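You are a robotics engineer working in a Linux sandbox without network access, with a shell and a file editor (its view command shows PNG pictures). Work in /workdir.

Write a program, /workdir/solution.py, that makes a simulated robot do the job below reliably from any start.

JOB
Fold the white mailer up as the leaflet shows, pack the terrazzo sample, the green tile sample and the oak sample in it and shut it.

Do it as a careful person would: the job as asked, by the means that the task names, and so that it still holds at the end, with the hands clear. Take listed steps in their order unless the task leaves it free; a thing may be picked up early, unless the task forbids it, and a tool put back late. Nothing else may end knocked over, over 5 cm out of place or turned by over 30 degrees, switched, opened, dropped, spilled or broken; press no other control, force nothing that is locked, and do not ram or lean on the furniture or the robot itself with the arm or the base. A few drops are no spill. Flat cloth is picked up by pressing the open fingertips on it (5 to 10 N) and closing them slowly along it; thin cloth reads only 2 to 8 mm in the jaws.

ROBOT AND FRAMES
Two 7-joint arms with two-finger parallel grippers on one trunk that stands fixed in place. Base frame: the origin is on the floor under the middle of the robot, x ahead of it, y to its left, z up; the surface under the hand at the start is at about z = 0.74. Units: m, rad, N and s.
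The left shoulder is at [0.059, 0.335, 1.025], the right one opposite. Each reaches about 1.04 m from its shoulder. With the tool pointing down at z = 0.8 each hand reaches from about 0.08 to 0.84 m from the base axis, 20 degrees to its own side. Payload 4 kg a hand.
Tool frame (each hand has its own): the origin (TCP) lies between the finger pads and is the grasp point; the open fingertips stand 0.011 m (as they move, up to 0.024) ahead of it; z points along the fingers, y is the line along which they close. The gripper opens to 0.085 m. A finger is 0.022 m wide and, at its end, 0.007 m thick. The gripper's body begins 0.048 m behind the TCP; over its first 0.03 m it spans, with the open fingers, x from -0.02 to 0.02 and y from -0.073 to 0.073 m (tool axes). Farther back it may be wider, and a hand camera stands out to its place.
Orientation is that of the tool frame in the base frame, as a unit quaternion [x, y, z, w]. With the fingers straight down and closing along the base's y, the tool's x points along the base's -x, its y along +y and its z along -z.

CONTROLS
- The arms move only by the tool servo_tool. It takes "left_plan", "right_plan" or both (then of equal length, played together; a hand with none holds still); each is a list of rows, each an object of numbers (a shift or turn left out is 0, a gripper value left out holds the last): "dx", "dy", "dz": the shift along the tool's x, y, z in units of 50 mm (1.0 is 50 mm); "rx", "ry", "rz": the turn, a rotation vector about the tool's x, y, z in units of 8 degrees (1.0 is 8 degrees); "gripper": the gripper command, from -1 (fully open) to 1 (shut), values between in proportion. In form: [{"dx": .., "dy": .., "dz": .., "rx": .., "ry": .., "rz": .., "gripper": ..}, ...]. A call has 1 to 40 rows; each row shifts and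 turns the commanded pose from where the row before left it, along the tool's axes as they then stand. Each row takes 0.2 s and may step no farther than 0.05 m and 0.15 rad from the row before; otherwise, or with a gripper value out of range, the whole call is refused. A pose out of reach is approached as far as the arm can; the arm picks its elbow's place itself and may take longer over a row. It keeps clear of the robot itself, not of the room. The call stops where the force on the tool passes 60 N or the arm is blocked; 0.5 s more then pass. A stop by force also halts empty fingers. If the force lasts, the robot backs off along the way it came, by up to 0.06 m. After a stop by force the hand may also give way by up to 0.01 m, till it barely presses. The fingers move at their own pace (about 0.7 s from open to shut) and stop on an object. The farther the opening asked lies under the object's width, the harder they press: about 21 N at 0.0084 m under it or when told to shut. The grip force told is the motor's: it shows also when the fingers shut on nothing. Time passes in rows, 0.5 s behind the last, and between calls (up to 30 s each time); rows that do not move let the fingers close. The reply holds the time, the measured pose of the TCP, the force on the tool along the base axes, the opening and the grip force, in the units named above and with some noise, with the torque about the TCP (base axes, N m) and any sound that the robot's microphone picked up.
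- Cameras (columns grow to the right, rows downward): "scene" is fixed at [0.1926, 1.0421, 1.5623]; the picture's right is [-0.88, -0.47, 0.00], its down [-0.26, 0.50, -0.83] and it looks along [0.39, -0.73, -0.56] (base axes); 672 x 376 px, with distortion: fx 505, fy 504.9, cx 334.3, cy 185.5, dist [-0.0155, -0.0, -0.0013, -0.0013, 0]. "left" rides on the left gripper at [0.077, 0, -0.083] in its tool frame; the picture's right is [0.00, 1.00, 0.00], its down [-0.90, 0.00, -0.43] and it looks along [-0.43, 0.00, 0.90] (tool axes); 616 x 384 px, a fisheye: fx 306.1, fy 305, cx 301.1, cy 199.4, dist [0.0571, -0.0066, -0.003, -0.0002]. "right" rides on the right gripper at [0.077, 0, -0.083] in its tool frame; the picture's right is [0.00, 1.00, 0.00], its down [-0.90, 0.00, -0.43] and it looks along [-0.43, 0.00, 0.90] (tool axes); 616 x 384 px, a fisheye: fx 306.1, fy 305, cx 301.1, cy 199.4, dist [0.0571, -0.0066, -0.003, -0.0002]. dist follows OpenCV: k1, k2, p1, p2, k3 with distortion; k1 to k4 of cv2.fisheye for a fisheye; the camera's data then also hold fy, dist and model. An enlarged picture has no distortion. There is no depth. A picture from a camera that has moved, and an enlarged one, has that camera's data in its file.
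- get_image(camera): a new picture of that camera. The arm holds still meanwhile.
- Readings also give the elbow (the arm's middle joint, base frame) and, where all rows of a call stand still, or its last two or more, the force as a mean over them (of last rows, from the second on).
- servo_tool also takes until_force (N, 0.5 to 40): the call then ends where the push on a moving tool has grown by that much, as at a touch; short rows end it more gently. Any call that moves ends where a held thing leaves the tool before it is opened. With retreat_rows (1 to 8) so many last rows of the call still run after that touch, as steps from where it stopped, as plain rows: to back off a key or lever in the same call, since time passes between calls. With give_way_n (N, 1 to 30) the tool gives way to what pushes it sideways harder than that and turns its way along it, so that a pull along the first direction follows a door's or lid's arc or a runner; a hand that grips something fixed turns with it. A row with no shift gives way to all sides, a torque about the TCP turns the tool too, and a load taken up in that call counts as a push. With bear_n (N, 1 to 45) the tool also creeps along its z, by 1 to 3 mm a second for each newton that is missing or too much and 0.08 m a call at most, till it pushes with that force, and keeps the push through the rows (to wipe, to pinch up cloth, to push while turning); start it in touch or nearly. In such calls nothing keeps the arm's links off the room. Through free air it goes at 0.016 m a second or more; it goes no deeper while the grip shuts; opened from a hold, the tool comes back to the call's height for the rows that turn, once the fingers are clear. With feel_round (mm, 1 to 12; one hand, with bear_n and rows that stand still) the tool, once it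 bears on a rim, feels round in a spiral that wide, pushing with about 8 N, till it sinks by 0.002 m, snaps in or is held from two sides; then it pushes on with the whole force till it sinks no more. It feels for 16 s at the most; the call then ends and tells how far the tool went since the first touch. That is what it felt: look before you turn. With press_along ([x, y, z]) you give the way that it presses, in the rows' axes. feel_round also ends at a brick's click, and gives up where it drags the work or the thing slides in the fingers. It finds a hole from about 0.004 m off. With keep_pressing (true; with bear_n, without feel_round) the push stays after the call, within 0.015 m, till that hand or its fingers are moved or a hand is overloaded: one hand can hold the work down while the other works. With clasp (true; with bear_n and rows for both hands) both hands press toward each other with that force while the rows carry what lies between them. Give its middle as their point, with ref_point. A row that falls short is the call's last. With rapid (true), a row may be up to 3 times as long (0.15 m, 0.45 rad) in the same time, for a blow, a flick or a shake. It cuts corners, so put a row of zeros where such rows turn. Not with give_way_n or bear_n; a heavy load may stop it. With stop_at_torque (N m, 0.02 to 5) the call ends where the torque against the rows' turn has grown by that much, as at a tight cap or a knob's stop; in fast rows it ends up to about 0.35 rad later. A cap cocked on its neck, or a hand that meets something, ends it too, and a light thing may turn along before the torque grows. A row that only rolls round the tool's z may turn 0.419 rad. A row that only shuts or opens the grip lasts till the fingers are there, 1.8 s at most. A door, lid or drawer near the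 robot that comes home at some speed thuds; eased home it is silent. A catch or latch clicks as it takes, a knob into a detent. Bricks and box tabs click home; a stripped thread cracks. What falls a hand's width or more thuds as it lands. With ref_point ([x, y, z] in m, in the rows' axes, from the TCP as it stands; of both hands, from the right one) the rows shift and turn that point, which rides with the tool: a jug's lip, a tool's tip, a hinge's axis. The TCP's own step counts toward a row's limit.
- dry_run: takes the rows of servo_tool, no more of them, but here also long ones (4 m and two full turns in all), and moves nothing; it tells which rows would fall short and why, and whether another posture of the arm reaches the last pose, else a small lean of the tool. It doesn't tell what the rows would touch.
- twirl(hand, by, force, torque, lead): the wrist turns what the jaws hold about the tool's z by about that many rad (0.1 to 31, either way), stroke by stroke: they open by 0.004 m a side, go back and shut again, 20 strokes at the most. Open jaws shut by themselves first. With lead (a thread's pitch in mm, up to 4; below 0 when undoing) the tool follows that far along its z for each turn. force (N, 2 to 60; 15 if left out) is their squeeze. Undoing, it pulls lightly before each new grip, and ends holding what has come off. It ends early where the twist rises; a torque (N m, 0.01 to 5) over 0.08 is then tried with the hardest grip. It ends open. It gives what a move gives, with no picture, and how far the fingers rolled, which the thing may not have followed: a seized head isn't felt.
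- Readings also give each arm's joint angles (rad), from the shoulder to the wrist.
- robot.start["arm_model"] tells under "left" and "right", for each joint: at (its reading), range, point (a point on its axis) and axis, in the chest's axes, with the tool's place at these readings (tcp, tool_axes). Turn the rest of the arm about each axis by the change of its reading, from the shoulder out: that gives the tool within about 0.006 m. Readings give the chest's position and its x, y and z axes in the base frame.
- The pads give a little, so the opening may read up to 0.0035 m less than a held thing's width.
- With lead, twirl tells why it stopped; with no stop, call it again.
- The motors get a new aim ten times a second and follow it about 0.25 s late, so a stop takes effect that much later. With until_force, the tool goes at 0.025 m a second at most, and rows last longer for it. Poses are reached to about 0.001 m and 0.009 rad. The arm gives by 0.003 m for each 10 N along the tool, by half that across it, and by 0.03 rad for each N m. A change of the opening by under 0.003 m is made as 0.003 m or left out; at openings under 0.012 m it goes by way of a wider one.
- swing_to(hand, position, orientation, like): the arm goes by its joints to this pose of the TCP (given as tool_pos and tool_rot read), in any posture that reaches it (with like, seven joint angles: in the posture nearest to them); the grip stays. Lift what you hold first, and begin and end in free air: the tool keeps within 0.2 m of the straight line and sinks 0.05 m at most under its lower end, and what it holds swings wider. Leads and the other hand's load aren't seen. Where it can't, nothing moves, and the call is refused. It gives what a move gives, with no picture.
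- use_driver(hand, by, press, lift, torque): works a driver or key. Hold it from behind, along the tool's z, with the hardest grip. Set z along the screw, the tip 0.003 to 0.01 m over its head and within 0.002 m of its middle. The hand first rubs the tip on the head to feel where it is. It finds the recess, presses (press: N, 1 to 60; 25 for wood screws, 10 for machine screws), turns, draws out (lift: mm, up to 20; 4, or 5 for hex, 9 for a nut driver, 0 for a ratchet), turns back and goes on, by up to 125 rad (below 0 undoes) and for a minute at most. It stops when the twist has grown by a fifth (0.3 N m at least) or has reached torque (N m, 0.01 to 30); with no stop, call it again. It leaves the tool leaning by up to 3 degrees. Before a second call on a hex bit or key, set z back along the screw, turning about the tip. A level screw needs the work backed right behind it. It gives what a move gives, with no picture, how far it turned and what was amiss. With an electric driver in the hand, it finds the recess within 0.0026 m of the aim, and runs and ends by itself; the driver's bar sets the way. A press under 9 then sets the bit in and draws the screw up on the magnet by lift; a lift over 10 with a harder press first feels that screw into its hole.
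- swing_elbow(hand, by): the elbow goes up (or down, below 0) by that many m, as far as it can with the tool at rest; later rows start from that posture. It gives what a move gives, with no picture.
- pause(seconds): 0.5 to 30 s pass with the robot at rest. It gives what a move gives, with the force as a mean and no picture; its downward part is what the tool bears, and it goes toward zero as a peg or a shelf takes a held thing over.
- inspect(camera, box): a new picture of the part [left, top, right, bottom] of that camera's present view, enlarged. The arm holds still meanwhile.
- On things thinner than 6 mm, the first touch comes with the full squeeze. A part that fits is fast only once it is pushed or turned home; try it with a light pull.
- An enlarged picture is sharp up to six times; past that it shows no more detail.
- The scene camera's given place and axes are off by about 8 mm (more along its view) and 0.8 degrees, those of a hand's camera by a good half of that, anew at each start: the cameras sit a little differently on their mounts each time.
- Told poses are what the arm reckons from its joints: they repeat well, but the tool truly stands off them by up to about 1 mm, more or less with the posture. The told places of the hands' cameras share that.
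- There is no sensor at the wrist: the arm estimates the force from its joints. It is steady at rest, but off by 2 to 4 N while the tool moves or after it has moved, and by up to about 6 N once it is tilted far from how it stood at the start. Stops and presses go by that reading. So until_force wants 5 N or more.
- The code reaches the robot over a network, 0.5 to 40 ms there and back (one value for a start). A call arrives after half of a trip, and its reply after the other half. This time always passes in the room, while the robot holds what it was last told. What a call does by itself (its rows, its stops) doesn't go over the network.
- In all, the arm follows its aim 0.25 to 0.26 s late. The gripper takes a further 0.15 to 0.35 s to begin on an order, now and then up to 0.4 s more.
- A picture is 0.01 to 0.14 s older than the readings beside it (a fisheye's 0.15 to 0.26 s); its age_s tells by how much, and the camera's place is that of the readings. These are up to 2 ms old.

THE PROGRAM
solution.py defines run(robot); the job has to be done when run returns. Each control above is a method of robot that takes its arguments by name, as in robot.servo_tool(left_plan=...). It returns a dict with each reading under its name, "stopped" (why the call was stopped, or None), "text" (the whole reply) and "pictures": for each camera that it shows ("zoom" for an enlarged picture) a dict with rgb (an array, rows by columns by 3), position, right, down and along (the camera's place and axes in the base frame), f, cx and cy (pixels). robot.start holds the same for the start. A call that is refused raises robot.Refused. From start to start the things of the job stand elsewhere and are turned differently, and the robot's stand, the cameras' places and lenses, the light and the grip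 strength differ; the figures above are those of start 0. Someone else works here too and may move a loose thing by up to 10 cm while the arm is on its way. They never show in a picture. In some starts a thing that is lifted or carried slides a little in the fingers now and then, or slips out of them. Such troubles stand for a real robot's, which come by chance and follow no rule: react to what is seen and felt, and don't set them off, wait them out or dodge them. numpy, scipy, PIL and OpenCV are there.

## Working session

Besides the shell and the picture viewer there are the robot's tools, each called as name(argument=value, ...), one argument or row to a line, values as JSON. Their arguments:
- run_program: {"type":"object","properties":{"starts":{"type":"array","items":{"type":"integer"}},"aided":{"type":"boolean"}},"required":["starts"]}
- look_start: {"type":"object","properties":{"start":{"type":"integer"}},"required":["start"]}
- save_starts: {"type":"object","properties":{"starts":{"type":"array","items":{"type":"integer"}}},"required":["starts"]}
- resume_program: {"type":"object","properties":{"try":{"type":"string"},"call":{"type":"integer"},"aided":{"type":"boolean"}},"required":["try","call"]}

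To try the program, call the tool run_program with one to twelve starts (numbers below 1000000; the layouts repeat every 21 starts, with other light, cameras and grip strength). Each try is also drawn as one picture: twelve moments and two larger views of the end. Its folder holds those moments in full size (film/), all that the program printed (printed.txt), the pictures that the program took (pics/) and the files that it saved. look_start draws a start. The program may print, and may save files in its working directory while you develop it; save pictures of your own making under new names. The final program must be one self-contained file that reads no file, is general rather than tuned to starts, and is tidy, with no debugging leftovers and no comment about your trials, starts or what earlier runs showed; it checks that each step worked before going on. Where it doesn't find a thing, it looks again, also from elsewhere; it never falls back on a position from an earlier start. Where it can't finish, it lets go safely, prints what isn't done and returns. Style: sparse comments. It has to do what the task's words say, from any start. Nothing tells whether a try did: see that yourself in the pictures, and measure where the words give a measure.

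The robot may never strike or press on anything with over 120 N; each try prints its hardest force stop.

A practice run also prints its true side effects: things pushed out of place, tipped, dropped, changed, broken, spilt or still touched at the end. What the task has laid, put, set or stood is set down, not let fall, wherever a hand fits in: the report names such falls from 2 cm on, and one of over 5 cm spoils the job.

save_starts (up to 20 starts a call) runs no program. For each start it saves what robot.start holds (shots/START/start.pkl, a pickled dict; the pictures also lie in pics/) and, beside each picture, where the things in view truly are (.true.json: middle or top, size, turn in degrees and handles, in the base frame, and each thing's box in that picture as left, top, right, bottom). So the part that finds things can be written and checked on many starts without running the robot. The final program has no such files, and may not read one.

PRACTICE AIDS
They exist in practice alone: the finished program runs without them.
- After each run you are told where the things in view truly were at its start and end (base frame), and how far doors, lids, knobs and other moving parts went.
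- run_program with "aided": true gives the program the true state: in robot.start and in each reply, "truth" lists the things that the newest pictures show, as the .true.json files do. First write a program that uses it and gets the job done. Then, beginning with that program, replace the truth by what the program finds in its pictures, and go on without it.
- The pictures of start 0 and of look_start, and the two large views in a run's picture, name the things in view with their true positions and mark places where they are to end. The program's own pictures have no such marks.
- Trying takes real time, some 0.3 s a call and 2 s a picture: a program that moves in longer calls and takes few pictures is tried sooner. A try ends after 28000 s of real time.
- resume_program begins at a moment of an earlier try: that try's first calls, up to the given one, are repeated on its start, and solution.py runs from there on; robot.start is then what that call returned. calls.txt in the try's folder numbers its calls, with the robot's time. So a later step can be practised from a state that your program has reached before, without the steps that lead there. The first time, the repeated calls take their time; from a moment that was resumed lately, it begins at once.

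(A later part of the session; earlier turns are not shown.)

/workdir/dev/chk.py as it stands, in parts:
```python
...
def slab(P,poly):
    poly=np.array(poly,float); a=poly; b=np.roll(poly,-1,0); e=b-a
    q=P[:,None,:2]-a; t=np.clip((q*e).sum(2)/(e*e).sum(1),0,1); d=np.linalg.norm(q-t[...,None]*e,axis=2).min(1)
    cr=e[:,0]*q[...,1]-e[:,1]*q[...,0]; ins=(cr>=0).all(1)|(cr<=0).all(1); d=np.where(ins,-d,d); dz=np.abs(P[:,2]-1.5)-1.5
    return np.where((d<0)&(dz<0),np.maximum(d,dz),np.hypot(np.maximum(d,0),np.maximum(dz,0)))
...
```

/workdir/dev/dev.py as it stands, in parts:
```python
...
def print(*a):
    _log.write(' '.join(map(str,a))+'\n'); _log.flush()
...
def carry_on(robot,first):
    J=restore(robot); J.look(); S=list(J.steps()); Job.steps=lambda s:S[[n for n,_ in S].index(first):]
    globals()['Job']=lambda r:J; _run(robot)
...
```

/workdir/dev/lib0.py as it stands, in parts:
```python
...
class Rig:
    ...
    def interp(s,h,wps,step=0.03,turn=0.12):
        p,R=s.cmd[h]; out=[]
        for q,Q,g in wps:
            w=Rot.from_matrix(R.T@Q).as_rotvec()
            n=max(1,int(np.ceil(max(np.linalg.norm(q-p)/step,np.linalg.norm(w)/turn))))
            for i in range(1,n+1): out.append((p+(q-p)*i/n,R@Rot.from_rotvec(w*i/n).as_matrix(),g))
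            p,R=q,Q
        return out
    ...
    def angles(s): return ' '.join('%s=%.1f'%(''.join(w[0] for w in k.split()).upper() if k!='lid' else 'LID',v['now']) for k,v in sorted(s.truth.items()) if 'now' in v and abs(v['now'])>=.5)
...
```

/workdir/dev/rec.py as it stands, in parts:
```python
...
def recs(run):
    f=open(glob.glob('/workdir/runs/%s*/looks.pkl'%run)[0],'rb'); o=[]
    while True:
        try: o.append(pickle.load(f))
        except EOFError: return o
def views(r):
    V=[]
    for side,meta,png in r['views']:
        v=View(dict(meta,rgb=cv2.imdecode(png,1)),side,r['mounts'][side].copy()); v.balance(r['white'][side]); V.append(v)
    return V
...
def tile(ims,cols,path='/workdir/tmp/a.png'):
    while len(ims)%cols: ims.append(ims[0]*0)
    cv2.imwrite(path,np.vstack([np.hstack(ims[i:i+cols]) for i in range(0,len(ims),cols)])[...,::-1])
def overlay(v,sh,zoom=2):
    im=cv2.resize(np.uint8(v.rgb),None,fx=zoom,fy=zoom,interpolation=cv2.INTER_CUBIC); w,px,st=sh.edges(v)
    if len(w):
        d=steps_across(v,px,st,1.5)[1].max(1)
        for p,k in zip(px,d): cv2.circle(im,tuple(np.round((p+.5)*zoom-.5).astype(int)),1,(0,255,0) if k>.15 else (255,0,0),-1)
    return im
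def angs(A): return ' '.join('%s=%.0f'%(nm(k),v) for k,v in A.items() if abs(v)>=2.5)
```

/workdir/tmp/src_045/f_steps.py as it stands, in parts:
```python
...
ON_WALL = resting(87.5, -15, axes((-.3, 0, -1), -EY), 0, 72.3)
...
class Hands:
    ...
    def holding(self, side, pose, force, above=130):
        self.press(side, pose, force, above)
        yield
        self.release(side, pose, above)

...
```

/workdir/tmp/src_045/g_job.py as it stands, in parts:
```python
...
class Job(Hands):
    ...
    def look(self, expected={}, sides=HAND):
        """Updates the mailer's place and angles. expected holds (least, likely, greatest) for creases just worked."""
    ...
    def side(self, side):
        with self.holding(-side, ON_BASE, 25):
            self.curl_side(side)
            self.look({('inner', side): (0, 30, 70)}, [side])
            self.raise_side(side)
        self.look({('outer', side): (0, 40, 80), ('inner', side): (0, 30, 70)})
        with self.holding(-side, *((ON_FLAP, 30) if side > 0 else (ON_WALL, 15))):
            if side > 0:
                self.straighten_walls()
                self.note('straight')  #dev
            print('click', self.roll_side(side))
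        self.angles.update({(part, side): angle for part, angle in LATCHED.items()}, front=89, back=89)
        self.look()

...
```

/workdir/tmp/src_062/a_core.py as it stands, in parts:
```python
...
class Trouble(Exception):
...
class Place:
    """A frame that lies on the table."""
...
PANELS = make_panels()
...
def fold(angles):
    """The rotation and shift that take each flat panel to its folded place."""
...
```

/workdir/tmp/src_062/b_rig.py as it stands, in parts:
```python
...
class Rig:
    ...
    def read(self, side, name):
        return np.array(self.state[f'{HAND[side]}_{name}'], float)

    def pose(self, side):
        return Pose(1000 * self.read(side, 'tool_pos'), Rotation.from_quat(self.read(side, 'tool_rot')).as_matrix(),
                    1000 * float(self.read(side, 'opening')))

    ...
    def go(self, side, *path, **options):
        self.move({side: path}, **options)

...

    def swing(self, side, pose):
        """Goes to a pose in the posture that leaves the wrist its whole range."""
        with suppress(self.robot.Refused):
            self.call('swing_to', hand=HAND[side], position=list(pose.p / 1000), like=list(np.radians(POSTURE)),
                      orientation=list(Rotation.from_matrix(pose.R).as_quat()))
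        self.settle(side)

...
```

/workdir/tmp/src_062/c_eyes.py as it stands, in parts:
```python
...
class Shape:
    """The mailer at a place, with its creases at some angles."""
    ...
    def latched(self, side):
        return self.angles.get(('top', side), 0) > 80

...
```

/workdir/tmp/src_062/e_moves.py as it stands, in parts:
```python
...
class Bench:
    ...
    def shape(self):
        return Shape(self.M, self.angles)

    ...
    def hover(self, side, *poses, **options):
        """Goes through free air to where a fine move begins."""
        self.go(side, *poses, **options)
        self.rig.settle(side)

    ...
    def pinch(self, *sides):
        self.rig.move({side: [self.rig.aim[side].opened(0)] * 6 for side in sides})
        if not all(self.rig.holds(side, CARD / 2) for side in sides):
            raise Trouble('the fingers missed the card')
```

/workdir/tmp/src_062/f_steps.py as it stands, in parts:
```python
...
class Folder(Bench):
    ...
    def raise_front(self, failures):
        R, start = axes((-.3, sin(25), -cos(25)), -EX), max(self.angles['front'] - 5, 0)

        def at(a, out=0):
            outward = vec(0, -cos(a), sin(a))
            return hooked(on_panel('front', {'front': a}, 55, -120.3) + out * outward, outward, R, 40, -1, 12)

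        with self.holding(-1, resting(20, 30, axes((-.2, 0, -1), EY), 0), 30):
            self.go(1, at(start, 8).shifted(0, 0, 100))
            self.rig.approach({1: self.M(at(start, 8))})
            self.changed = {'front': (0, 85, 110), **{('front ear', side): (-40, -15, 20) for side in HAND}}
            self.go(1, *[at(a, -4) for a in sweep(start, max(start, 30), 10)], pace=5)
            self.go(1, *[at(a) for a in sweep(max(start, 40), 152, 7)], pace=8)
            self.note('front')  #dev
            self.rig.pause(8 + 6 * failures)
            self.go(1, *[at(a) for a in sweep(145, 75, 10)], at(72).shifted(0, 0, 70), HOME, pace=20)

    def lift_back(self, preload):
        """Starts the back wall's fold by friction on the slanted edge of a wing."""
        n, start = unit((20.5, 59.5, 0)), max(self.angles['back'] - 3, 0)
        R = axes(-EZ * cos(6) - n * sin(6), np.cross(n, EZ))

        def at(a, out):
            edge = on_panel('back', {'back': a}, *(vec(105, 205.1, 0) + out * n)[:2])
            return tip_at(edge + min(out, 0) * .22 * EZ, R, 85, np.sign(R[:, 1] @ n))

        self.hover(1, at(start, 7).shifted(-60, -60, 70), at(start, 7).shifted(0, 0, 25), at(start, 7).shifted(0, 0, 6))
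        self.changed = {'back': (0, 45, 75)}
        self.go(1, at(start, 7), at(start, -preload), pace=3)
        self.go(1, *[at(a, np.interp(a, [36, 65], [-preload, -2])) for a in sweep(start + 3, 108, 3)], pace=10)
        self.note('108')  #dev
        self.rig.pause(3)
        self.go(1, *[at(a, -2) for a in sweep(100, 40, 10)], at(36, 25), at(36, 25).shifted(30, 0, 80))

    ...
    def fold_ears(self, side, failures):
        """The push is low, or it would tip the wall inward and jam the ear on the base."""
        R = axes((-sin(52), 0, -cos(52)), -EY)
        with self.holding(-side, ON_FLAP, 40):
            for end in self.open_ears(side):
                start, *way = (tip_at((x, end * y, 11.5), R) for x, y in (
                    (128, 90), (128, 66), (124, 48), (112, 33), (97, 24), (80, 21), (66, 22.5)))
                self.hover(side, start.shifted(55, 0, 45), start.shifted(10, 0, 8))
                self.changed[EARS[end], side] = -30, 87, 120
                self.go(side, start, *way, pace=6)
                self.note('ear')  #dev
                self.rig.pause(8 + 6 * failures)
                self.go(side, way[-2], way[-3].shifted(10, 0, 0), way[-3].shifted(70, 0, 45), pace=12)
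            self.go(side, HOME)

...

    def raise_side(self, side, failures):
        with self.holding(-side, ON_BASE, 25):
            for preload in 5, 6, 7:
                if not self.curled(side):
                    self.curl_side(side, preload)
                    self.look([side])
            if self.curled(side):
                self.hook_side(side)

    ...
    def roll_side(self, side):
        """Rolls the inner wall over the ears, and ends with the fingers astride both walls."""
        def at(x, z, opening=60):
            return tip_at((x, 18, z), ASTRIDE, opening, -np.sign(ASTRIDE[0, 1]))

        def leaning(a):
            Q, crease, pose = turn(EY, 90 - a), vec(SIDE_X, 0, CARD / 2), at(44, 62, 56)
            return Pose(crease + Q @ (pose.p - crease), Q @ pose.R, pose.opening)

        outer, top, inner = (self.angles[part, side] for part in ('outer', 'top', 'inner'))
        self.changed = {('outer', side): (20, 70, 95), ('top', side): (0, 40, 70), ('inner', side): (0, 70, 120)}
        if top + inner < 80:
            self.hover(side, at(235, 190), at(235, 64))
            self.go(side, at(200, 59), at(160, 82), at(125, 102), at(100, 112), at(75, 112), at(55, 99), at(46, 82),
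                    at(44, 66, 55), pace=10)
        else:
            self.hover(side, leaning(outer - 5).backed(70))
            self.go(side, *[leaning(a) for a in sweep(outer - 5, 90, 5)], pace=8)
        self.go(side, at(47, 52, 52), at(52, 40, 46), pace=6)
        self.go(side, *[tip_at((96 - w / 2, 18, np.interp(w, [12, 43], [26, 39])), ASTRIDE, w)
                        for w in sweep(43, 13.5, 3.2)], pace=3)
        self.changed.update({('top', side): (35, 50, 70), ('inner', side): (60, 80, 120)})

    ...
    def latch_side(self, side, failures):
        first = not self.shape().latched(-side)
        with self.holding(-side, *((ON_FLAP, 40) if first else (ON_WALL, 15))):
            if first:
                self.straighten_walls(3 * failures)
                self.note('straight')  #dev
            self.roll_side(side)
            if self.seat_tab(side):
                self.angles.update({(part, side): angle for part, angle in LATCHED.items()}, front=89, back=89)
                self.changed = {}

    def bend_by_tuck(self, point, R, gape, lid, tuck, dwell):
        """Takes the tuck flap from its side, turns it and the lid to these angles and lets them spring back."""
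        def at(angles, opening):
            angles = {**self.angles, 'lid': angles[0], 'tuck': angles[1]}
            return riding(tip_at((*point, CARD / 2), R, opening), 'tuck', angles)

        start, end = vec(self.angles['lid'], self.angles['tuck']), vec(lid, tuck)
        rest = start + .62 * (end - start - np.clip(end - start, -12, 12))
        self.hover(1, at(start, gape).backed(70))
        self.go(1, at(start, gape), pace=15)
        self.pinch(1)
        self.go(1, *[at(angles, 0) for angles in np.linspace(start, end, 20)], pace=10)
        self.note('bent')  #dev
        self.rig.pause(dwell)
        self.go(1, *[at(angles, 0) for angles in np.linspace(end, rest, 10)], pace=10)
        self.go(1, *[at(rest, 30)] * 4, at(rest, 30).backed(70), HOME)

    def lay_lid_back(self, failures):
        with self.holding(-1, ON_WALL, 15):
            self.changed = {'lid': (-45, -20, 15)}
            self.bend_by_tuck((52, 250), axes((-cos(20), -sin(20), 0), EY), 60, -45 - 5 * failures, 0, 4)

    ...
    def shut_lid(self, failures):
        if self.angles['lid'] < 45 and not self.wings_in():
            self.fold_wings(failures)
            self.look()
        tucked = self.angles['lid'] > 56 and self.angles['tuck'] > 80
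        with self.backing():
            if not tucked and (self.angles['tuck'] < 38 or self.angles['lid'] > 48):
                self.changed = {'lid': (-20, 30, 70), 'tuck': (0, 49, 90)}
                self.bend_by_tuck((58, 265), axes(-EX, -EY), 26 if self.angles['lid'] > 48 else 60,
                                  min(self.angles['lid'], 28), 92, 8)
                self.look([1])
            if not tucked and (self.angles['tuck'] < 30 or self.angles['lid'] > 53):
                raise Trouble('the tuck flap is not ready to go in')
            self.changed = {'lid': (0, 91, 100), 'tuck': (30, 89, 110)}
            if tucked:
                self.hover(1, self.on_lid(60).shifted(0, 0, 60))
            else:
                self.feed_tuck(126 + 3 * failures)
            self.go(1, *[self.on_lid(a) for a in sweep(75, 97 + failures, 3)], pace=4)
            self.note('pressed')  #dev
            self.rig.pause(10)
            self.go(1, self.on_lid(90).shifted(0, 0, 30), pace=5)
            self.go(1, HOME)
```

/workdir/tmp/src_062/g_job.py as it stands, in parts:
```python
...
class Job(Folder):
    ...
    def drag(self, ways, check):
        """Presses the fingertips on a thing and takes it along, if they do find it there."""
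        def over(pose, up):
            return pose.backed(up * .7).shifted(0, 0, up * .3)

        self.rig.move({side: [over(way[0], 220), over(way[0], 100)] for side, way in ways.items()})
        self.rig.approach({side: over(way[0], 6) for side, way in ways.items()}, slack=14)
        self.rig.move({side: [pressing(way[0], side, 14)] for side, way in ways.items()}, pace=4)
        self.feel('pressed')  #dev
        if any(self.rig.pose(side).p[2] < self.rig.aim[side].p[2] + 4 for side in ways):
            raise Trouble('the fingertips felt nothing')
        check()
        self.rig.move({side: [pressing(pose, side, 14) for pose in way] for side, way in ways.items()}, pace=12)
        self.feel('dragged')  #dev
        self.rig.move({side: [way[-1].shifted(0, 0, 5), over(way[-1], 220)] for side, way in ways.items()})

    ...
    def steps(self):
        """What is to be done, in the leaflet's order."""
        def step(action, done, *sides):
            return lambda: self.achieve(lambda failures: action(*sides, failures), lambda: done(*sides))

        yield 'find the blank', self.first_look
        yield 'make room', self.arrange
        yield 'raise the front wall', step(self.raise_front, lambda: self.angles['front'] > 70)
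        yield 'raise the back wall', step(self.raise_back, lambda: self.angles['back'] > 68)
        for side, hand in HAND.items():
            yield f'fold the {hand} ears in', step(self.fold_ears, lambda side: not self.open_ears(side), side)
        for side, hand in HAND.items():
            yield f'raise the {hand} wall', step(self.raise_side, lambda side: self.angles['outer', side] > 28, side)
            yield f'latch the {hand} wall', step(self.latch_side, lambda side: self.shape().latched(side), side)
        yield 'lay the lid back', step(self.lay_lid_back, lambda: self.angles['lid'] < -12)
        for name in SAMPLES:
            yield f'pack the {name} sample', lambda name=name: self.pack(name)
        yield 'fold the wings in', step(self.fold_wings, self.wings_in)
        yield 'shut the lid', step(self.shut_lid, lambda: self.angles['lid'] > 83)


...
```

```bash
cd /workdir; for d in runs/05[345]_* runs/063_*; do echo -n "${d: -7} n108=$(grep -c ' 108 ' $d/log.txt) "; awk '/^== fold the right ears|^== latch the right|^== raise the left|^== latch the left/ {print last} /LOOK/ {last=$0}' $d/log.txt | sed -E 's/\| true.*//' | while read l; do echo -n "$(echo $l | grep -oE ' b=[0-9]+( lid=[-0-9]+)?')$(echo $l | grep -oE ' o=[0-9/]+'),"; done; echo; done; cat > dev/t2.py <<'E'
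from chk import *
def gap(back,lid,o,i):
    A={'back':back,'lid':lid,('outer',1):o,('inner',1):i,('top',1):2}
    F=fold(A); R,t=F['inner',1]; P=np.array([(x,y*np.interp(x,[169,236.5],[48,45]),z) for x in np.arange(169,237,1.) for y in (1,.95,.9,.8) for z in (0,3)])@R.T+t
    o=[]
    for n in ('wing',1),'lid':
        R,t=F[n]; o.append(slab((P-t)@R,PANELS[n][3]).min())
    return min(o)
for b,l in (88,8),(88,6),(88,4),(88,2),(88,0),(83,8),(83,12),(77,15),(77,20):
    print(b,l,np.array([gap(b,l,o,40) for o in (40,44,48,52,60,70,80,90)]))
E
cd dev; python3 t2.py
```

```text
_start5 n108=3  b=82 lid=3, b=77 lid=4 o=41/1, b=89 lid=2 o=90/1, b=88 lid=2 o=90/39,
_start6 n108=2  b=82 lid=3, b=76 lid=4 o=41/1, b=88 lid=2 o=90/1, b=88 lid=3 o=90/40,
_start7 n108=2  b=82 lid=10, b=78 lid=8 o=41/1, b=89 lid=8 o=90/1, b=89 lid=7 o=90/38,
start21 n108=21  b=82 lid=3, b=77 lid=3 o=42/1, b=88 lid=2 o=90/1, b=88 lid=2 o=90/40,
start22 n108=2  b=82 lid=3, b=75 lid=5 o=43/1, b=87 lid=2 o=90/1, b=88 lid=3 o=90/40,
start23 n108=1  b=82 lid=5 o=1/0, b=78 lid=5 o=42/1, b=89 lid=3 o=90/1, b=88 lid=4 o=90/42,
start24 n108=2  b=82 lid=3, b=77 lid=4 o=42/1, b=88 lid=2 o=90/1, b=88 lid=3 o=90/40,
start25 n108=2  b=81 lid=4, b=76 lid=4 o=42/1, b=88 lid=2 o=90/1, b=88 lid=3 o=90/41,
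start29 n108=1  b=82 lid=3, b=77 lid=3 o=43/1, b=89 o=90/1, b=88 lid=2 o=90/41,
start30 n108=1  b=82 lid=4, b=77 lid=5 o=42/1, b=89 lid=3 o=90/1, b=88 lid=4 o=90/40,
start31 n108=1  b=82 lid=3, b=78 lid=1 o=43/1, b=88 lid=2 o=90/1, b=88 lid=4 o=90/40,
start32 n108=1  b=82 lid=3, b=77 lid=4 o=42/1, b=88 lid=2 o=90/1, b=88 lid=3 o=90/40,
start33 n108=2  b=82 lid=3, b=76 lid=3 o=42/1, b=88 lid=1 o=90/1, b=88 lid=2 o=90/40,
start34 n108=1  b=82 lid=6, b=77 lid=6 o=42/1, b=89 lid=4 o=90/1, b=89 lid=4 o=90/40,
start35 n108=1  b=82 lid=3, b=78 lid=3 o=42/1, b=89 o=90/1, b=88 lid=2 o=90/40,
start36 n108=1  b=82 lid=3, b=77 lid=3 o=41/1, b=89 lid=1 o=90/1, b=88 lid=2 o=90/40,
start37 n108=1  b=82 lid=10 o=1/0, b=78 lid=7 o=42/1, b=89 lid=7 o=90/1, b=88 lid=8 o=90/42,
start38 n108=2  b=82 lid=3 o=1/1, b=78 o=37/1, b=89 o=90/1, b=89 lid=1 o=90/40,
start39 n108=2  b=82 lid=3, b=78 lid=3 o=42/1, b=88 lid=2 o=90/1, b=88 lid=2 o=90/38,
start40 n108=2  b=82 lid=10, b=78 lid=10 o=42/1, b=89 lid=8 o=90/1, b=89 lid=7 o=90/35,
start41 n108=2  b=82 lid=4, b=80 o=41/1, b=89 lid=1 o=90/1, b=89 lid=2 o=90/39,
88 8 [17.2  9.2  1.9  1.4  0.9  0.6  0.8  1.4]
88 6 [17.6  9.7  3.7  3.4  3.1  2.9  3.   3.4]
88 4 [18.  10.5  5.5  5.2  4.9  4.6  4.3  4.2]
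88 2 [18.6 11.4  7.1  6.5  5.7  5.1  4.7  4.5]
88 0 [19.2 12.4  8.6  7.8  6.5  5.6  5.   4.7]
83 8 [21.1 15.2 12.2 11.8 11.3 10.8 10.4 10.3]
83 12 [19.4 12.7  8.6  8.3  7.9  7.7  7.8  8.3]
77 15 [25.1 20.5 18.5 18.2 17.9 17.5 17.3 17.2]
77 20 [22.4 16.8 13.5 13.1 12.5 12.2 12.4 13.1]
```

```bash
cd /workdir; python3 - <<'E'
def sub(p,a,b,n=1):
    s=open(p).read(); assert s.count(a)==n,(p,a,s.count(a)); open(p,'w').write(s.replace(a,b))
sub('src/b_rig.py','''    def swing(self''','''    def bears(self, side):
        """Whether something keeps a hand that presses down above its aim."""
        return self.pose(side).p[2] > self.aim[side].p[2] + 4

    def swing(self''')
sub('src/g_job.py',"if any(self.rig.pose(side).p[2] < self.rig.aim[side].p[2] + 4 for side in ways):","if not all(map(self.rig.bears, ways)):")
sub('src/f_steps.py','''        self.changed = {('outer', side): (20, 70, 95), ('top', side): (0, 40, 70), ('inner', side): (0, 70, 120)}
        if top + inner < 80:
            self.hover(side, at(235, 190), at(235, 64))
            self.go(side, at(200, 59), at(160, 82), at(125, 102), at(100, 112), at(75, 112), at(55, 99), at(46, 82),
                    at(44, 66, 55), pace=10)
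''','''        self.changed = {('outer', side): (0, outer, 95), ('top', side): (0, top, 70), ('inner', side): (0, inner, 120)}
        if top + inner < 80:
            self.hover(side, at(235, 190), at(235, 64))
            self.go(side, at(200, 59), at(160, 82), at(125, 102), at(100, 112), pace=10)
            if not self.rig.bears(-side):
                raise Trouble('the mailer slid from under the holding hand')
            self.go(side, at(75, 112), at(55, 99), at(46, 82), at(44, 66, 55), pace=10)
''')
sub('src/f_steps.py',"""        self.changed.update({('top', side): (35, 50, 70), ('inner', side): (60, 80, 120)})""",
"""        self.changed = {('outer', side): (20, 70, 95), ('top', side): (35, 50, 70), ('inner', side): (60, 80, 120)}""")
sub('src/f_steps.py','''        first = not self.shape().latched(-side)
''','''        first = not self.shape().latched(-side)
        if not self.raised(side):
            self.raise_side(side, failures)
            self.look()
''')
sub('src/f_steps.py','''    def raise_side(self, side, failures):''','''    def raised(self, side):
        return self.angles['outer', side] > 28

    def raise_side(self, side, failures):''')
sub('src/f_steps.py','def bend_by_tuck(self, point,','def bend_by_tuck(self, side, point,')
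s=open('src/f_steps.py').read(); a=s.index('    def bend_by_tuck'); b=s.index('    def lay_lid_back')
part=s[a:b].replace('self.hover(1,','self.hover(side,').replace('self.go(1,','self.go(side,').replace('self.pinch(1)','self.pinch(side)')
open('src/f_steps.py','w').write(s[:a]+part+s[b:])
sub('src/f_steps.py','''        with self.holding(-1, ON_WALL, 15):
            self.changed = {'lid': (-45, -20, 15)}
            self.bend_by_tuck((52, 250),''','''        """An upright lid is in the way of the hands, and its wing in that of the second side wall."""
        with self.holding(1, ON_WALL, 15):
            self.changed = {'lid': (-45, -20, 15)}
            self.bend_by_tuck(-1, (52, 250),''')
sub('src/f_steps.py','self.bend_by_tuck((58, 265)','self.bend_by_tuck(1, (58, 265)')
sub('src/g_job.py','''step(self.raise_side, lambda side: self.angles['outer', side] > 28, side)''','''step(self.raise_side, self.raised, side)''')
sub('src/g_job.py','''        yield 'lay the lid back', step(self.lay_lid_back, lambda: self.angles['lid'] < -12)
''','''            if side > 0:
                yield 'lay the lid back', step(self.lay_lid_back, lambda: self.angles['lid'] < -12)
''')
E
cat > dev/x3.py <<'E'
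def main(robot): carry_on(robot,'lay the lid back')
E
grep -n -B3 '== raise the left wall' runs/063_start40/log.txt | cut -c1-120; sed -n '258,266p' runs/063_start40/calls.txt
```

```text
73-#249 597s o8.5 F32 g5 | r [94.2 18.6 10.2] o10 F[ 4  1 34] j[91 37 59] | l [-202.3    0.8    2.2] o0 F[-8 -2 50] j[ 4
74-#250 600s loose | r [92.2 18.4  9.4] o14 F[ 1  0 32] j[92 36 59] | l [-202.3    0.8    2.2] o0 F[-8 -2 50] j[ 48  38 
75-#262 615s LOOK 0.64 (484.0 -5.2 -90.8) err None f=89 b=89 lid=8 fe=90/85 be=90/84 o=90/1 t=92/-1 i=88/-1 w=1/-1 | tru
76:== raise the left wall
258 612.0 s get_image
259 614.1 s servo_tool
260 615.1 s pause
261 615.2 s get_image
262 615.2 s get_image
263 617.2 s servo_tool
264 618.9 s servo_tool
265 624.4 s servo_tool
266 625.9 s servo_tool
```

```bash
cd /workdir; dev/b x0.py 0
```

```text
(no output)
```

run_program(
  starts=[40,42,43,44],
)

```text
start 40: the program ran to its end; ended at 1094 s after 494 calls; force stops 0; side effects: none; picture: runs/065_start40/film.png
truly, at the start (base frame, m): white mailer middle [0.571, 0.101, 0.741], turned -123.0 degrees; terrazzo sample middle [0.824, -0.232, 0.748], turned -70.0 degrees; white mailer inside top [0.574, 0.099, 0.743], turned -123.0 degrees; green tile sample middle [0.621, -0.255, 0.748], turned -88.0 degrees; oak sample middle [0.591, 0.39, 0.748], turned 69.0 degrees; white mailer left front ear middle [0.56, 0.242, 0.741], turned to -0.0 degrees (shut 90.0, open 0.0); white mailer front wall middle [0.499, 0.148, 0.741], turned to 0.0 degrees (shut 90.0, open 0.0); white mailer left outer wall middle [0.64, 0.209, 0.741], turned to -0.0 degrees (shut 90.0, open 0.0); white mailer left wall top middle [0.66, 0.241, 0.741], turned to -0.0 degrees (shut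 90.0, open 0.0); white mailer right front ear middle [0.439, 0.052, 0.741], turned to -0.0 degrees (shut 90.0, open 0.0); white mailer left inner wall middle [0.68, 0.272, 0.741], turned to -0.0 degrees (shut 90.0, open 0.0); white mailer left back ear middle [0.703, 0.15, 0.741], turned to 0.0 degrees (shut 90.0, open 0.0); white mailer back wall middle [0.643, 0.055, 0.741], turned to -0.0 degrees (shut 90.0, open 0.0); white mailer right outer wall middle [0.501, -0.006, 0.741], turned to -0.0 degrees (shut 90.0, open 0.0); white mailer right inner wall middle [0.461, -0.069, 0.741], turned to -0.0 degrees (shut 90.0, open 0.0); white mailer right wall top middle [0.481, -0.038, 0.741], turned to -0.0 degrees (shut 90.0, open 0.0)
truly, at the end (base frame, m): white mailer right wall top middle [0.489, -0.09, 0.81], turned to 93.4 degrees (shut 90.0, open 0.0); white mailer left wall top middle [0.488, 0.09, 0.81], turned to 93.3 degrees (shut 90.0, open 0.0); white mailer right outer wall middle [0.489, -0.093, 0.776], turned to 89.6 degrees (shut 90.0, open 0.0); white mailer right lid wing middle [0.491, -0.083, 0.783], turned to 88.5 degrees (shut 90.0, open 0.0); white mailer left outer wall middle [0.488, 0.094, 0.776], turned to 89.6 degrees (shut 90.0, open 0.0); white mailer left lid wing middle [0.49, 0.083, 0.783], turned to 88.3 degrees (shut 90.0, open 0.0); white mailer right inner wall middle [0.489, -0.087, 0.776], turned to 86.6 degrees (shut 90.0, open 0.0); white mailer left inner wall middle [0.488, 0.087, 0.776], turned to 86.9 degrees (shut 90.0, open 0.0); white mailer lid middle [0.488, 0.0, 0.808], turned to 91.5 degrees (shut 90.0, open 0.0); white mailer front wall middle [0.436, 0.0, 0.776], turned to 89.3 degrees (shut 90.0, open 0.0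); white mailer tuck flap middle [0.439, 0.0, 0.775], turned to 88.1 degrees (shut 90.0, open 0.0); white mailer back wall middle [0.539, 0.0, 0.776], turned to 91.1 degrees (shut 90.0, open 0.0)
truly, parts that move: white mailer left front ear turns from 90 (shut) to 0 (open) degrees: -0 at the start, -27.9 to 147.7 on the way, 89.5 at the end; white mailer front wall turns from 90 (shut) to 0 (open) degrees: 0 at the start, 0 to 147 on the way, 89.3 at the end; white mailer left outer wall turns from 90 (shut) to 0 (open) degrees: -0 at the start, -2.7 to 90.4 on the way, 89.6 at the end; white mailer left wall top turns from 90 (shut) to 0 (open) degrees: -0 at the start, -0.5 to 93.5 on the way, 93.3 at the end; white mailer right front ear turns from 90 (shut) to 0 (open) degrees: -0 at the start, -27.9 to 145.3 on the way, 89.5 at the end; white mailer left inner wall turns from 90 (shut) to 0 (open) degrees: -0 at the start, -0 to 126 on the way, 86.9 at the end; white mailer left back ear turns from 90 (shut) to 0 (open) degrees: 0 at the start, -12 to 144 on the way, 89.5 at the end; white mailer back wall turns from 90 (shut) to 0 (open) degrees: -0 at the start, -0 to 98.4 on the way, 91.1 at the end

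start 42: the program ran to its end; ended at 1521 s after 663 calls; force stops 0; side effects: none; picture: runs/065_start42/film.png
truly, at the start (base frame, m): white mailer middle [0.66, 0.039, 0.741], turned 103.0 degrees; terrazzo sample middle [0.727, -0.218, 0.748], turned -169.0 degrees; white mailer inside top [0.656, 0.039, 0.743], turned 103.0 degrees; green tile sample middle [0.618, -0.428, 0.748], turned 108.0 degrees; oak sample middle [0.599, 0.391, 0.748], turned 33.0 degrees; white mailer right lid wing middle [0.471, 0.107, 0.741], turned to 0.0 degrees (shut 90.0, open 0.0); white mailer left lid wing middle [0.518, -0.103, 0.741], turned to 0.0 degrees (shut 90.0, open 0.0); white mailer right back ear middle [0.553, 0.131, 0.741], turned to 0.0 degrees (shut 90.0, open 0.0); white mailer tuck flap middle [0.415, -0.016, 0.741], turned to -0.0 degrees (shut 90.0, open 0.0); white mailer lid middle [0.494, 0.002, 0.741], turned to -0.0 degrees (shut 90.0, open 0.0); white mailer left back ear middle [0.602, -0.089, 0.741], turned to 0.0 degrees (shut 90.0, open 0.0); white mailer right wall top middle [0.623, 0.201, 0.741], turned to -0.0 degrees (shut 90.0, open 0.0); white mailer right inner wall middle [0.615, 0.237, 0.741], turned to -0.0 degrees (shut 90.0, open 0.0); white mailer right outer wall middle [0.632, 0.164, 0.741], turned to -0.0 degrees (shut 90.0, open 0.0); white mailer back wall middle [0.576, 0.02, 0.741], turned to -0.0 degrees (shut 90.0, open 0.0); white mailer left outer wall middle [0.688, -0.085, 0.741], turned to -0.0 degrees (shut 90.0, open 0.0)
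truly, at the end (base frame, m): white mailer middle [0.433, -0.023, 0.741], turned -85.0 degrees; white mailer right lid wing middle [0.447, -0.128, 0.829], turned to -19.1 degrees (shut 90.0, open 0.0); white mailer left lid wing middle [0.427, 0.083, 0.829], turned to -19.4 degrees (shut 90.0, open 0.0); white mailer right wall top middle [0.442, -0.113, 0.81], turned to 94.9 degrees (shut 90.0, open 0.0); white mailer left wall top middle [0.425, 0.067, 0.81], turned to 94.5 degrees (shut 90.0, open 0.0); white mailer lid middle [0.435, -0.023, 0.821], turned to 76.7 degrees (shut 90.0, open 0.0); white mailer right outer wall middle [0.442, -0.116, 0.776], turned to 89.6 degrees (shut 90.0, open 0.0); white mailer left outer wall middle [0.425, 0.07, 0.776], turned to 89.6 degrees (shut 90.0, open 0.0); white mailer tuck flap middle [0.386, -0.028, 0.8], turned to 100.6 degrees (shut 90.0, open 0.0)
truly, parts that move: white mailer right lid wing turns from 90 (shut) to 0 (open) degrees: 0 at the start, -26.6 to 94.8 on the way, -19.1 at the end; white mailer left lid wing turns from 90 (shut) to 0 (open) degrees: 0 at the start, -19.4 to 93.4 on the way, -19.4 at the end; white mailer right back ear turns from 90 (shut) to 0 (open) degrees: 0 at the start, -0.9 to 146.3 on the way, 89.5 at the end; white mailer tuck flap turns from 90 (shut) to 0 (open) degrees: -0 at the start, -2.5 to 140.2 on the way, 100.6 at the end; white mailer lid turns from 90 (shut) to 0 (open) degrees: -0 at the start, -38.6 to 88.9 on the way, 76.7 at the end; white mailer left back ear turns from 90 (shut) to 0 (open) degrees: 0 at the start, -8.6 to 146.2 on the way, 89.5 at the end; white mailer right wall top turns from 90 (shut) to 0 (open) degrees: -0 at the start, -0.3 to 96.3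 on the way, 94.9 at the end; white mailer right inner wall turns from 90 (shut) to 0 (open) degrees: -0 at the start, -0 to 124.8 on the way, 85.4 at the end

start 43: the program ran to its end; ended at 1345 s after 601 calls; force stops 0; side effects: none; picture: runs/065_start43/film.png
truly, at the start (base frame, m): white mailer middle [0.689, -0.111, 0.741], turned 106.0 degrees; terrazzo sample middle [0.622, -0.355, 0.748], turned 89.0 degrees; white mailer inside top [0.685, -0.112, 0.743], turned 106.0 degrees; green tile sample middle [0.822, -0.39, 0.748], turned 72.0 degrees; oak sample middle [0.826, 0.3, 0.748], turned -129.0 degrees; white mailer left lid wing middle [0.556, -0.261, 0.741], turned to 0.0 degrees (shut 90.0, open 0.0); white mailer right inner wall middle [0.633, 0.084, 0.741], turned to -0.0 degrees (shut 90.0, open 0.0); white mailer left back ear middle [0.639, -0.243, 0.741], turned to 0.0 degrees (shut 90.0, open 0.0); white mailer right wall top middle [0.643, 0.048, 0.741], turned to -0.0 degrees (shut 90.0, open 0.0); white mailer tuck flap middle [0.448, -0.181, 0.741], turned to -0.0 degrees (shut 90.0, open 0.0); white mailer right back ear middle [0.576, -0.026, 0.741], turned to 0.0 degrees (shut 90.0, open 0.0); white mailer right outer wall middle [0.653, 0.012, 0.741], turned to -0.0 degrees (shut 90.0, open 0.0); white mailer lid middle [0.525, -0.159, 0.741], turned to -0.0 degrees (shut 90.0, open 0.0); white mailer right lid wing middle [0.496, -0.055, 0.741], turned to 0.0 degrees (shut 90.0, open 0.0); white mailer left inner wall middle [0.745, -0.306, 0.741], turned to -0.0 degrees (shut 90.0, open 0.0); white mailer left wall top middle [0.735, -0.271, 0.741], turned to -0.0 degrees (shut 90.0, open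 0.0)
truly, at the end (base frame, m): white mailer right wall top middle [0.483, -0.096, 0.81], turned to 93.3 degrees (shut 90.0, open 0.0); white mailer left wall top middle [0.478, 0.084, 0.81], turned to 93.3 degrees (shut 90.0, open 0.0); white mailer right outer wall middle [0.483, -0.1, 0.776], turned to 89.6 degrees (shut 90.0, open 0.0); white mailer left outer wall middle [0.477, 0.087, 0.776], turned to 89.6 degrees (shut 90.0, open 0.0); white mailer right lid wing middle [0.485, -0.089, 0.783], turned to 88.4 degrees (shut 90.0, open 0.0); white mailer left lid wing middle [0.48, 0.077, 0.783], turned to 88.1 degrees (shut 90.0, open 0.0); white mailer right inner wall middle [0.483, -0.093, 0.776], turned to 86.8 degrees (shut 90.0, open 0.0); white mailer left inner wall middle [0.478, 0.081, 0.776], turned to 87.1 degrees (shut 90.0, open 0.0); white mailer lid middle [0.481, -0.006, 0.808], turned to 91.5 degrees (shut 90.0, open 0.0); white mailer front wall middle [0.429, -0.008, 0.776], turned to 89.3 degrees (shut 90.0, open 0.0); white mailer tuck flap middle [0.432, -0.008, 0.775], turned to 88.1 degrees (shut 90.0, open 0.0); white mailer back wall middle [0.531, -0.005, 0.776], turned to 91.1 degrees (shut 90.0, open 0.0)
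truly, parts that move: white mailer left lid wing turns from 90 (shut) to 0 (open) degrees: 0 at the start, 0 to 93.5 on the way, 88.1 at the end; white mailer right inner wall turns from 90 (shut) to 0 (open) degrees: -0 at the start, -0 to 125.6 on the way, 86.8 at the end; white mailer left back ear turns from 90 (shut) to 0 (open) degrees: 0 at the start, -13.3 to 145.7 on the way, 89.5 at the end; white mailer right wall top turns from 90 (shut) to 0 (open) degrees: -0 at the start, -0.4 to 93.4 on the way, 93.3 at the end; white mailer tuck flap turns from 90 (shut) to 0 (open) degrees: -0 at the start, -2.5 to 118.8 on the way, 88.1 at the end; white mailer right back ear turns from 90 (shut) to 0 (open) degrees: 0 at the start, -1.1 to 145.3 on the way, 89.5 at the end; white mailer right outer wall turns from 90 (shut) to 0 (open) degrees: -0 at the start, -0 to 90.4 on the way, 89.6 at the end; white mailer lid turns from 90 (shut) to 0 (open) degrees: -0 at the start, -37.7 to 91.5 on the way, 91.5 at the end

start 44: the program ran to its end; ended at 1169 s after 526 calls; force stops 0; side effects: none; picture: runs/065_start44/film.png
truly, at the start (base frame, m): white mailer middle [0.597, -0.017, 0.741], turned -96.0 degrees; terrazzo sample middle [0.745, -0.25, 0.748], turned -16.0 degrees; white mailer inside top [0.601, -0.018, 0.743], turned -96.0 degrees; green tile sample middle [0.643, -0.361, 0.748], turned -31.0 degrees; oak sample middle [0.689, 0.275, 0.748], turned 137.0 degrees; white mailer left front ear middle [0.526, 0.104, 0.741], turned to -0.0 degrees (shut 90.0, open 0.0); white mailer left inner wall middle [0.62, 0.184, 0.741], turned to -0.0 degrees (shut 90.0, open 0.0); white mailer left wall top middle [0.616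, 0.147, 0.741], turned to -0.0 degrees (shut 90.0, open 0.0); white mailer left outer wall middle [0.612, 0.11, 0.741], turned to -0.0 degrees (shut 90.0, open 0.0); white mailer right inner wall middle [0.575, -0.219, 0.741], turned to -0.0 degrees (shut 90.0, open 0.0); white mailer right wall top middle [0.579, -0.182, 0.741], turned to -0.0 degrees (shut 90.0, open 0.0); white mailer right front ear middle [0.501, -0.12, 0.741], turned to -0.0 degrees (shut 90.0, open 0.0); white mailer right outer wall middle [0.583, -0.145, 0.741], turned to -0.0 degrees (shut 90.0, open 0.0); white mailer front wall middle [0.512, -0.008, 0.741], turned to 0.0 degrees (shut 90.0, open 0.0); white mailer left back ear middle [0.694, 0.085, 0.741], turned to 0.0 degrees (shut 90.0, open 0.0); white mailer right back ear middle [0.669, -0.139, 0.741], turned to 0.0 degrees (shut 90.0, open 0.0)
truly, at the end (base frame, m): white mailer left wall top middle [0.484, 0.087, 0.811], turned to 89.8 degrees (shut 90.0, open 0.0); white mailer right wall top middle [0.49, -0.094, 0.811], turned to 88.5 degrees (shut 90.0, open 0.0); white mailer left outer wall middle [0.484, 0.09, 0.776], turned to 89.6 degrees (shut 90.0, open 0.0); white mailer right outer wall middle [0.49, -0.097, 0.776], turned to 89.6 degrees (shut 90.0, open 0.0); white mailer left lid wing middle [0.487, 0.079, 0.783], turned to 88.1 degrees (shut 90.0, open 0.0); white mailer right lid wing middle [0.492, -0.086, 0.783], turned to 88.1 degrees (shut 90.0, open 0.0); white mailer left inner wall middle [0.485, 0.083, 0.777], turned to 90.6 degrees (shut 90.0, open 0.0); white mailer right inner wall middle [0.49, -0.09, 0.777], turned to 91.9 degrees (shut 90.0, open 0.0); white mailer lid middle [0.487, -0.003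, 0.808], turned to 91.5 degrees (shut 90.0, open 0.0); white mailer front wall middle [0.435, -0.005, 0.776], turned to 89.3 degrees (shut 90.0, open 0.0); white mailer tuck flap middle [0.438, -0.005, 0.775], turned to 88.1 degrees (shut 90.0, open 0.0); white mailer back wall middle [0.538, -0.002, 0.776], turned to 91.1 degrees (shut 90.0, open 0.0)
truly, parts that move: white mailer left front ear turns from 90 (shut) to 0 (open) degrees: -0 at the start, -27.9 to 145.5 on the way, 89.5 at the end; white mailer left inner wall turns from 90 (shut) to 0 (open) degrees: -0 at the start, -0 to 125.8 on the way, 90.6 at the end; white mailer left wall top turns from 90 (shut) to 0 (open) degrees: -0 at the start, -0.5 to 90.2 on the way, 89.8 at the end; white mailer left outer wall turns from 90 (shut) to 0 (open) degrees: -0 at the start, -2.7 to 90.4 on the way, 89.6 at the end; white mailer right inner wall turns from 90 (shut) to 0 (open) degrees: -0 at the start, -0 to 124.4 on the way, 91.9 at the end; white mailer right wall top turns from 90 (shut) to 0 (open) degrees: -0 at the start, -0.3 to 89 on the way, 88.5 at the end; white mailer right front ear turns from 90 (shut) to 0 (open) degrees: -0 at the start, -27.9 to 148.6 on the way, 89.5 at the end; white mailer right outer wall turns from 90 (shut) to 0 (open) degrees: -0 at the start, -0 to 90.5 on the way, 89.6 at the end
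```

```bash
cd /workdir; dev/s 065
```

```text
### /workdir/runs/065_start40
find blank; make room; drag terrazzo [824. -236. 740.] [732. -248. 740.]; raise front wall; raise back wall; 108; fold right ears in; fold left ears in; raise right wall; curled; latch right wall; o8.5 F32 g2; lay lid back; raise left wall; curled; latch left wall; !! call 327 ['heard: click']; o8.5 F32 g5; pack terrazzo sample; stack 18.7; pack green tile sample; stack 34.9; pack oak sample; stack 50.9; fold wings in; shut lid; The mailer is folded, packed and shut.; 
#493 1090s LOOK 0.70 (488.0 0.2 -89.8) err None f=89 b=91 lid=91 tuck=80 fe=90/90 be=90/90 o=90/90 t=92/92 i=88/88 w=83/86 | true: 
### /workdir/runs/065_start42
find blank; make room; drag terrazzo [728. -220. 740.] [732. -248. 740.]; raise front wall; raise back wall; 108; 108; fold right ears in; fold left ears in; raise right wall; curled; latch right wall; !! call 333 ['heard: click']; o8.5 F32 g5; lay lid back; raise left wall; curled; latch left wall; o8.5 F32 g4; pack terrazzo sample; stack 18.9; pack green tile sample; stack 34.9; pack oak sample; stack 51.0; fold wings in; shut lid; Backing off: tuck flap is not ready to go in.; NOT DONE 0; NOT DONE 1; NOT DONE 2; NOT DONE 3; Stopped: 4 tries did not work. Not done: shut lid; 
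#654 1500s LOOK 0.45 (433.6 -25.8 -84.6) err None f=89 b=92 lid=74 tuck=95 fe=90/90 be=90/90 o=90/90 t=92/92 i=88/88 w=89/89 | true: 
### /workdir/runs/065_start43
find blank; make room; drag green tile [824. -392. 740.] [732. -392. 740.]; drag oak [828. 300. 740.] [732. 304. 740.]; raise front wall; raise back wall; 108; fold right ears in; fold left ears in; raise right wall; curled; latch right wall; !! call 341 ['heard: click']; o8.5 F32 g4; lay lid back; raise left wall; curled; latch left wall; o8.5 F32 g4; pack terrazzo sample; stack 18.9; pack green tile sample; stack 34.6; pack oak sample; stack 50.8; fold wings in; shut lid; The mailer is folded, packed and shut.; 
#600 1341s LOOK 0.66 (481.8 -6.7 -88.0) err None f=89 b=91 lid=89 tuck=77 fe=90/90 be=90/90 o=90/90 t=92/92 i=88/88 w=87/86 | true: 
### /workdir/runs/065_start44
find blank; make room; raise front wall; raise back wall; 108; 108; 108; fold right ears in; fold left ears in; raise right wall; curled; latch right wall; !! call 243 ['heard: click']; o8.5 F32 g9; lay lid back; raise left wall; curled; latch left wall; !! call 328 ['heard: click']; o8.5 F32 g5; pack terrazzo sample; stack 18.5; pack green tile sample; stack 34.5; pack oak sample; Backing off: fingers missed oak sample.; stack 35.8; NOT DONE 0; stack 50.4; fold wings in; shut lid; The mailer is folded, packed and shut.; 
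#525 1165s LOOK 0.65 (487.5 -3.0 -88.4) err None f=89 b=91 lid=91 tuck=85 fe=90/90 be=90/90 o=90/90 t=92/92 i=88/88 w=85/86 | true: 
```

```bash
cd /workdir; sed -n '/== fold the wings/,$p' runs/065_start42/log.txt | grep -v '   sample' | sed -E 's/ j\[[^]]*\]//g; s/\[ +/[/g; s/ +/ /g; s/err None //; s/\| true://; s/fe=90.*i=88\/88//' | cut -c1-170 | head -50; grep -h -A12 '== fold the wings' runs/06[35]*/log.txt | grep LOOK | sed -E 's/err None //; s/\| true://; s/fe=90.*i=88\/88//'
```

```text
== fold the wings in
#529 1129s wings | r [79.9 22.5 132.9] o3 F[0 -2 -1] | l [-79.2 22.7 132.6] o3 F[-1 2 1]
#530 1138s lowered | r [82.1 -15.2 86. ] o3 F[1 -1 -2] | l [-80.9 -14.4 87.2] o3 F[-1 4 5]
 find 0.30788228 63.216347 0.30792958 63.19937 3.1358493765199076
#550 1192s LOOK 0.31 (490.7 0.4 -89.6) f=90 b=90 lid=34 tuck=-2  w=87/89  
== shut the lid
#557 1226s bent | r [58.5 -35. 136.2] o3 F[-2 -1 -1] | l [-25.7 64.5 35.6] o0 F[1 0 4]
 find 0.28364667 -5.9563246 0.28364667 -5.9563246 7.3877745324638395
#566 1251s LOOK 0.28 (489.5 -6.9 -89.7) f=90 b=90 lid=44 tuck=10  w=89/89  
Backing off: the tuck flap is not ready to go in.
 find 0.27575853 -17.206657 0.27576995 -17.200825 0.5759090385772999
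#583 1282s LOOK 0.28 (490.0 -7.0 -89.6) f=90 b=91 lid=43 tuck=11  w=89/89  
NOT DONE 0
#590 1309s bent | r [57.9 -36.4 133.9] o3 F[-1 -1 -2] | l [-23.8 63.6 34.8] o0 F[1 0 3]
 find 0.4725218 72.62593 0.4725138 72.63061 4.9810992629427915
#599 1334s LOOK 0.47 (487.5 -11.3 -89.6) f=90 b=90 lid=20 tuck=58  w=88/89  
#602 1349s squeezed | r [14.1 1. 107.1] o47 F[-2 3 8] | l [-27.9 66. 35. ] o0 F[1 -2 3]
#603 1352s entered | r [14.4 -8.8 97.3] o49 F[0 9 25] | l [-27.8 65.9 34.8] o0 F[0 -2 3]
#604 1354s opened | r [13.7 -27. 99.7] o72 F[1 0 24] | l [-27.9 65.7 35.2] o0 F[0 -1 3]
#605 1356s pressed | r [13.3 -26.6 97.7] o72 F[9 -8 54] | l [-27.7 65.2 35.8] o0 F[0 -1 3]
 find 0.10835567 -130.31976 0.45010114 132.51364 44.55805788661764
#617 1383s LOOK 0.45 (444.6 -23.2 -84.4) f=90 b=90 lid=20 tuck=80  w=89/89  
NOT DONE 1
#622 1411s squeezed | r [12.9 4.8 108.9] o48 F[-2 4 13] | l [-24.9 64.3 34.8] o0 F[2 0 3]
#623 1414s entered | r [13.2 -13.3 87.1] o47 F[-2 3 6] | l [-25. 64.2 34.6] o0 F[2 0 4]
#624 1417s opened | r [13.8 -31.1 88.6] o72 F[-1 0 5] | l [-24.9 64.2 34.7] o0 F[2 0 4]
#625 1419s pressed | r [13.6 -31.5 69.9] o72 F[-2 1 8] | l [-24.9 64.2 34.8] o0 F[2 0 4]
 find 0.43821418 92.96427 0.43822455 92.97555 11.3060816486158
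#637 1447s LOOK 0.44 (433.6 -26.0 -84.6) f=90 b=92 lid=75 tuck=96  w=89/89  
NOT DONE 2
#642 1472s pressed | r [15.5 -28.5 69.7] o72 F[-1 3 9] | l [-25.5 63.9 35.2] o0 F[1 1 2]
 find 0.45166007 97.61893 0.45166007 97.61893 0.255058348127496
#654 1500s LOOK 0.45 (433.6 -25.8 -84.6) f=89 b=92 lid=74 tuck=95  w=89/89  
NOT DONE 3
Stopped: 4 tries did not work. Not done: shut the lid
#450 960s LOOK 0.37 (523.0 -11.6 -89.1) f=90 b=90 lid=24 tuck=-1  w=84/87  
#466 1018s LOOK 0.52 (523.3 -17.5 -88.9) f=90 b=91 lid=22 tuck=50  w=84/87  
#545 1114s LOOK 0.39 (518.6 -11.4 -86.4) f=90 b=91 lid=25 tuck=-2  w=86/84  
#561 1170s LOOK 0.53 (518.2 -16.8 -86.0) f=90 b=91 lid=24 tuck=49  w=85/85  
#497 1087s LOOK 0.33 (498.8 -4.8 -94.3) f=90 b=90 lid=25  w=83/86  
#513 1146s LOOK 0.48 (498.6 -10.2 -94.3) f=90 b=91 lid=23 tuck=50  w=83/86  
#461 1014s LOOK 0.36 (489.3 -9.8 -91.5) f=90 b=90 lid=25 tuck=-2  w=83/86  
#477 1073s LOOK 0.52 (488.1 -15.4 -90.9) f=90 b=90 lid=24 tuck=49  w=84/86  
#555 1230s LOOK 0.34 (513.0 -0.2 -90.8) f=90 b=91 lid=24 tuck=-1  w=84/85  
#571 1287s LOOK 0.52 (513.0 -5.8 -90.7) f=90 b=91 lid=23 tuck=50  w=83/86  
#459 982s LOOK 0.39 (487.5 5.5 -89.9) f=90 b=91 lid=25 tuck=-2  w=86/86  
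#475 1041s LOOK 0.51 (487.6 -0.1 -89.7) f=90 b=91 lid=24 tuck=49  w=83/86  
#550 1192s LOOK 0.31 (490.7 0.4 -89.6) f=90 b=90 lid=34 tuck=-2  w=87/89  
#566 1251s LOOK 0.28 (489.5 -6.9 -89.7) f=90 b=90 lid=44 tuck=10  w=89/89  
#583 1282s LOOK 0.28 (490.0 -7.0 -89.6) f=90 b=91 lid=43 tuck=11  w=89/89  
#566 1232s LOOK 0.32 (479.7 -1.3 -88.6) f=90 b=90 lid=26 tuck=-1  w=87/85  
#582 1291s LOOK 0.52 (479.5 -7.2 -88.4) f=90 b=91 lid=24 tuck=50  w=87/86  
#491 1055s LOOK 0.35 (486.8 1.9 -88.7) f=89 b=91 lid=25 tuck=-2  w=85/86  
#507 1114s LOOK 0.47 (487.7 -3.3 -88.3) f=90 b=91 lid=24 tuck=48  w=86/86  
```

```bash
cd /workdir; cat > dev/t2.py <<'E'
from rec import *
R=recs(sys.argv[1]); ims=[]
for c in map(int,sys.argv[2:]):
    r=[r for r in R if r['call']==c][0]; print(r['tag'],angs(r['angles']))
    sh=Shape(Place(*r['est'],740),r['angles'])
    ims+=[overlay(v,sh,1.25)[0:400,130:640] for v in views(r) if v.side==1][:2]+[overlay(v,sh,1.25)[0:400,130:640] for v in views(r)[:2]][-1:]
tile(ims,3)
E
cd dev; python3 t2.py 065_start42 550 566 599
```

```text
look 0.31 front=90 back=90 lid=34 feR=90 beR=90 wR=87 oR=90 tR=92 iR=88 feL=90 beL=90 wL=89 oL=90 tL=92 iL=88
look 0.28 front=90 back=90 lid=44 tuck=10 feR=90 beR=90 wR=89 oR=90 tR=92 iR=88 feL=90 beL=90 wL=89 oL=90 tL=92 iL=88
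look 0.47 front=90 back=90 lid=20 tuck=58 feR=90 beR=90 wR=88 oR=90 tR=92 iR=88 feL=90 beL=90 wL=89 oL=90 tL=92 iL=88
```

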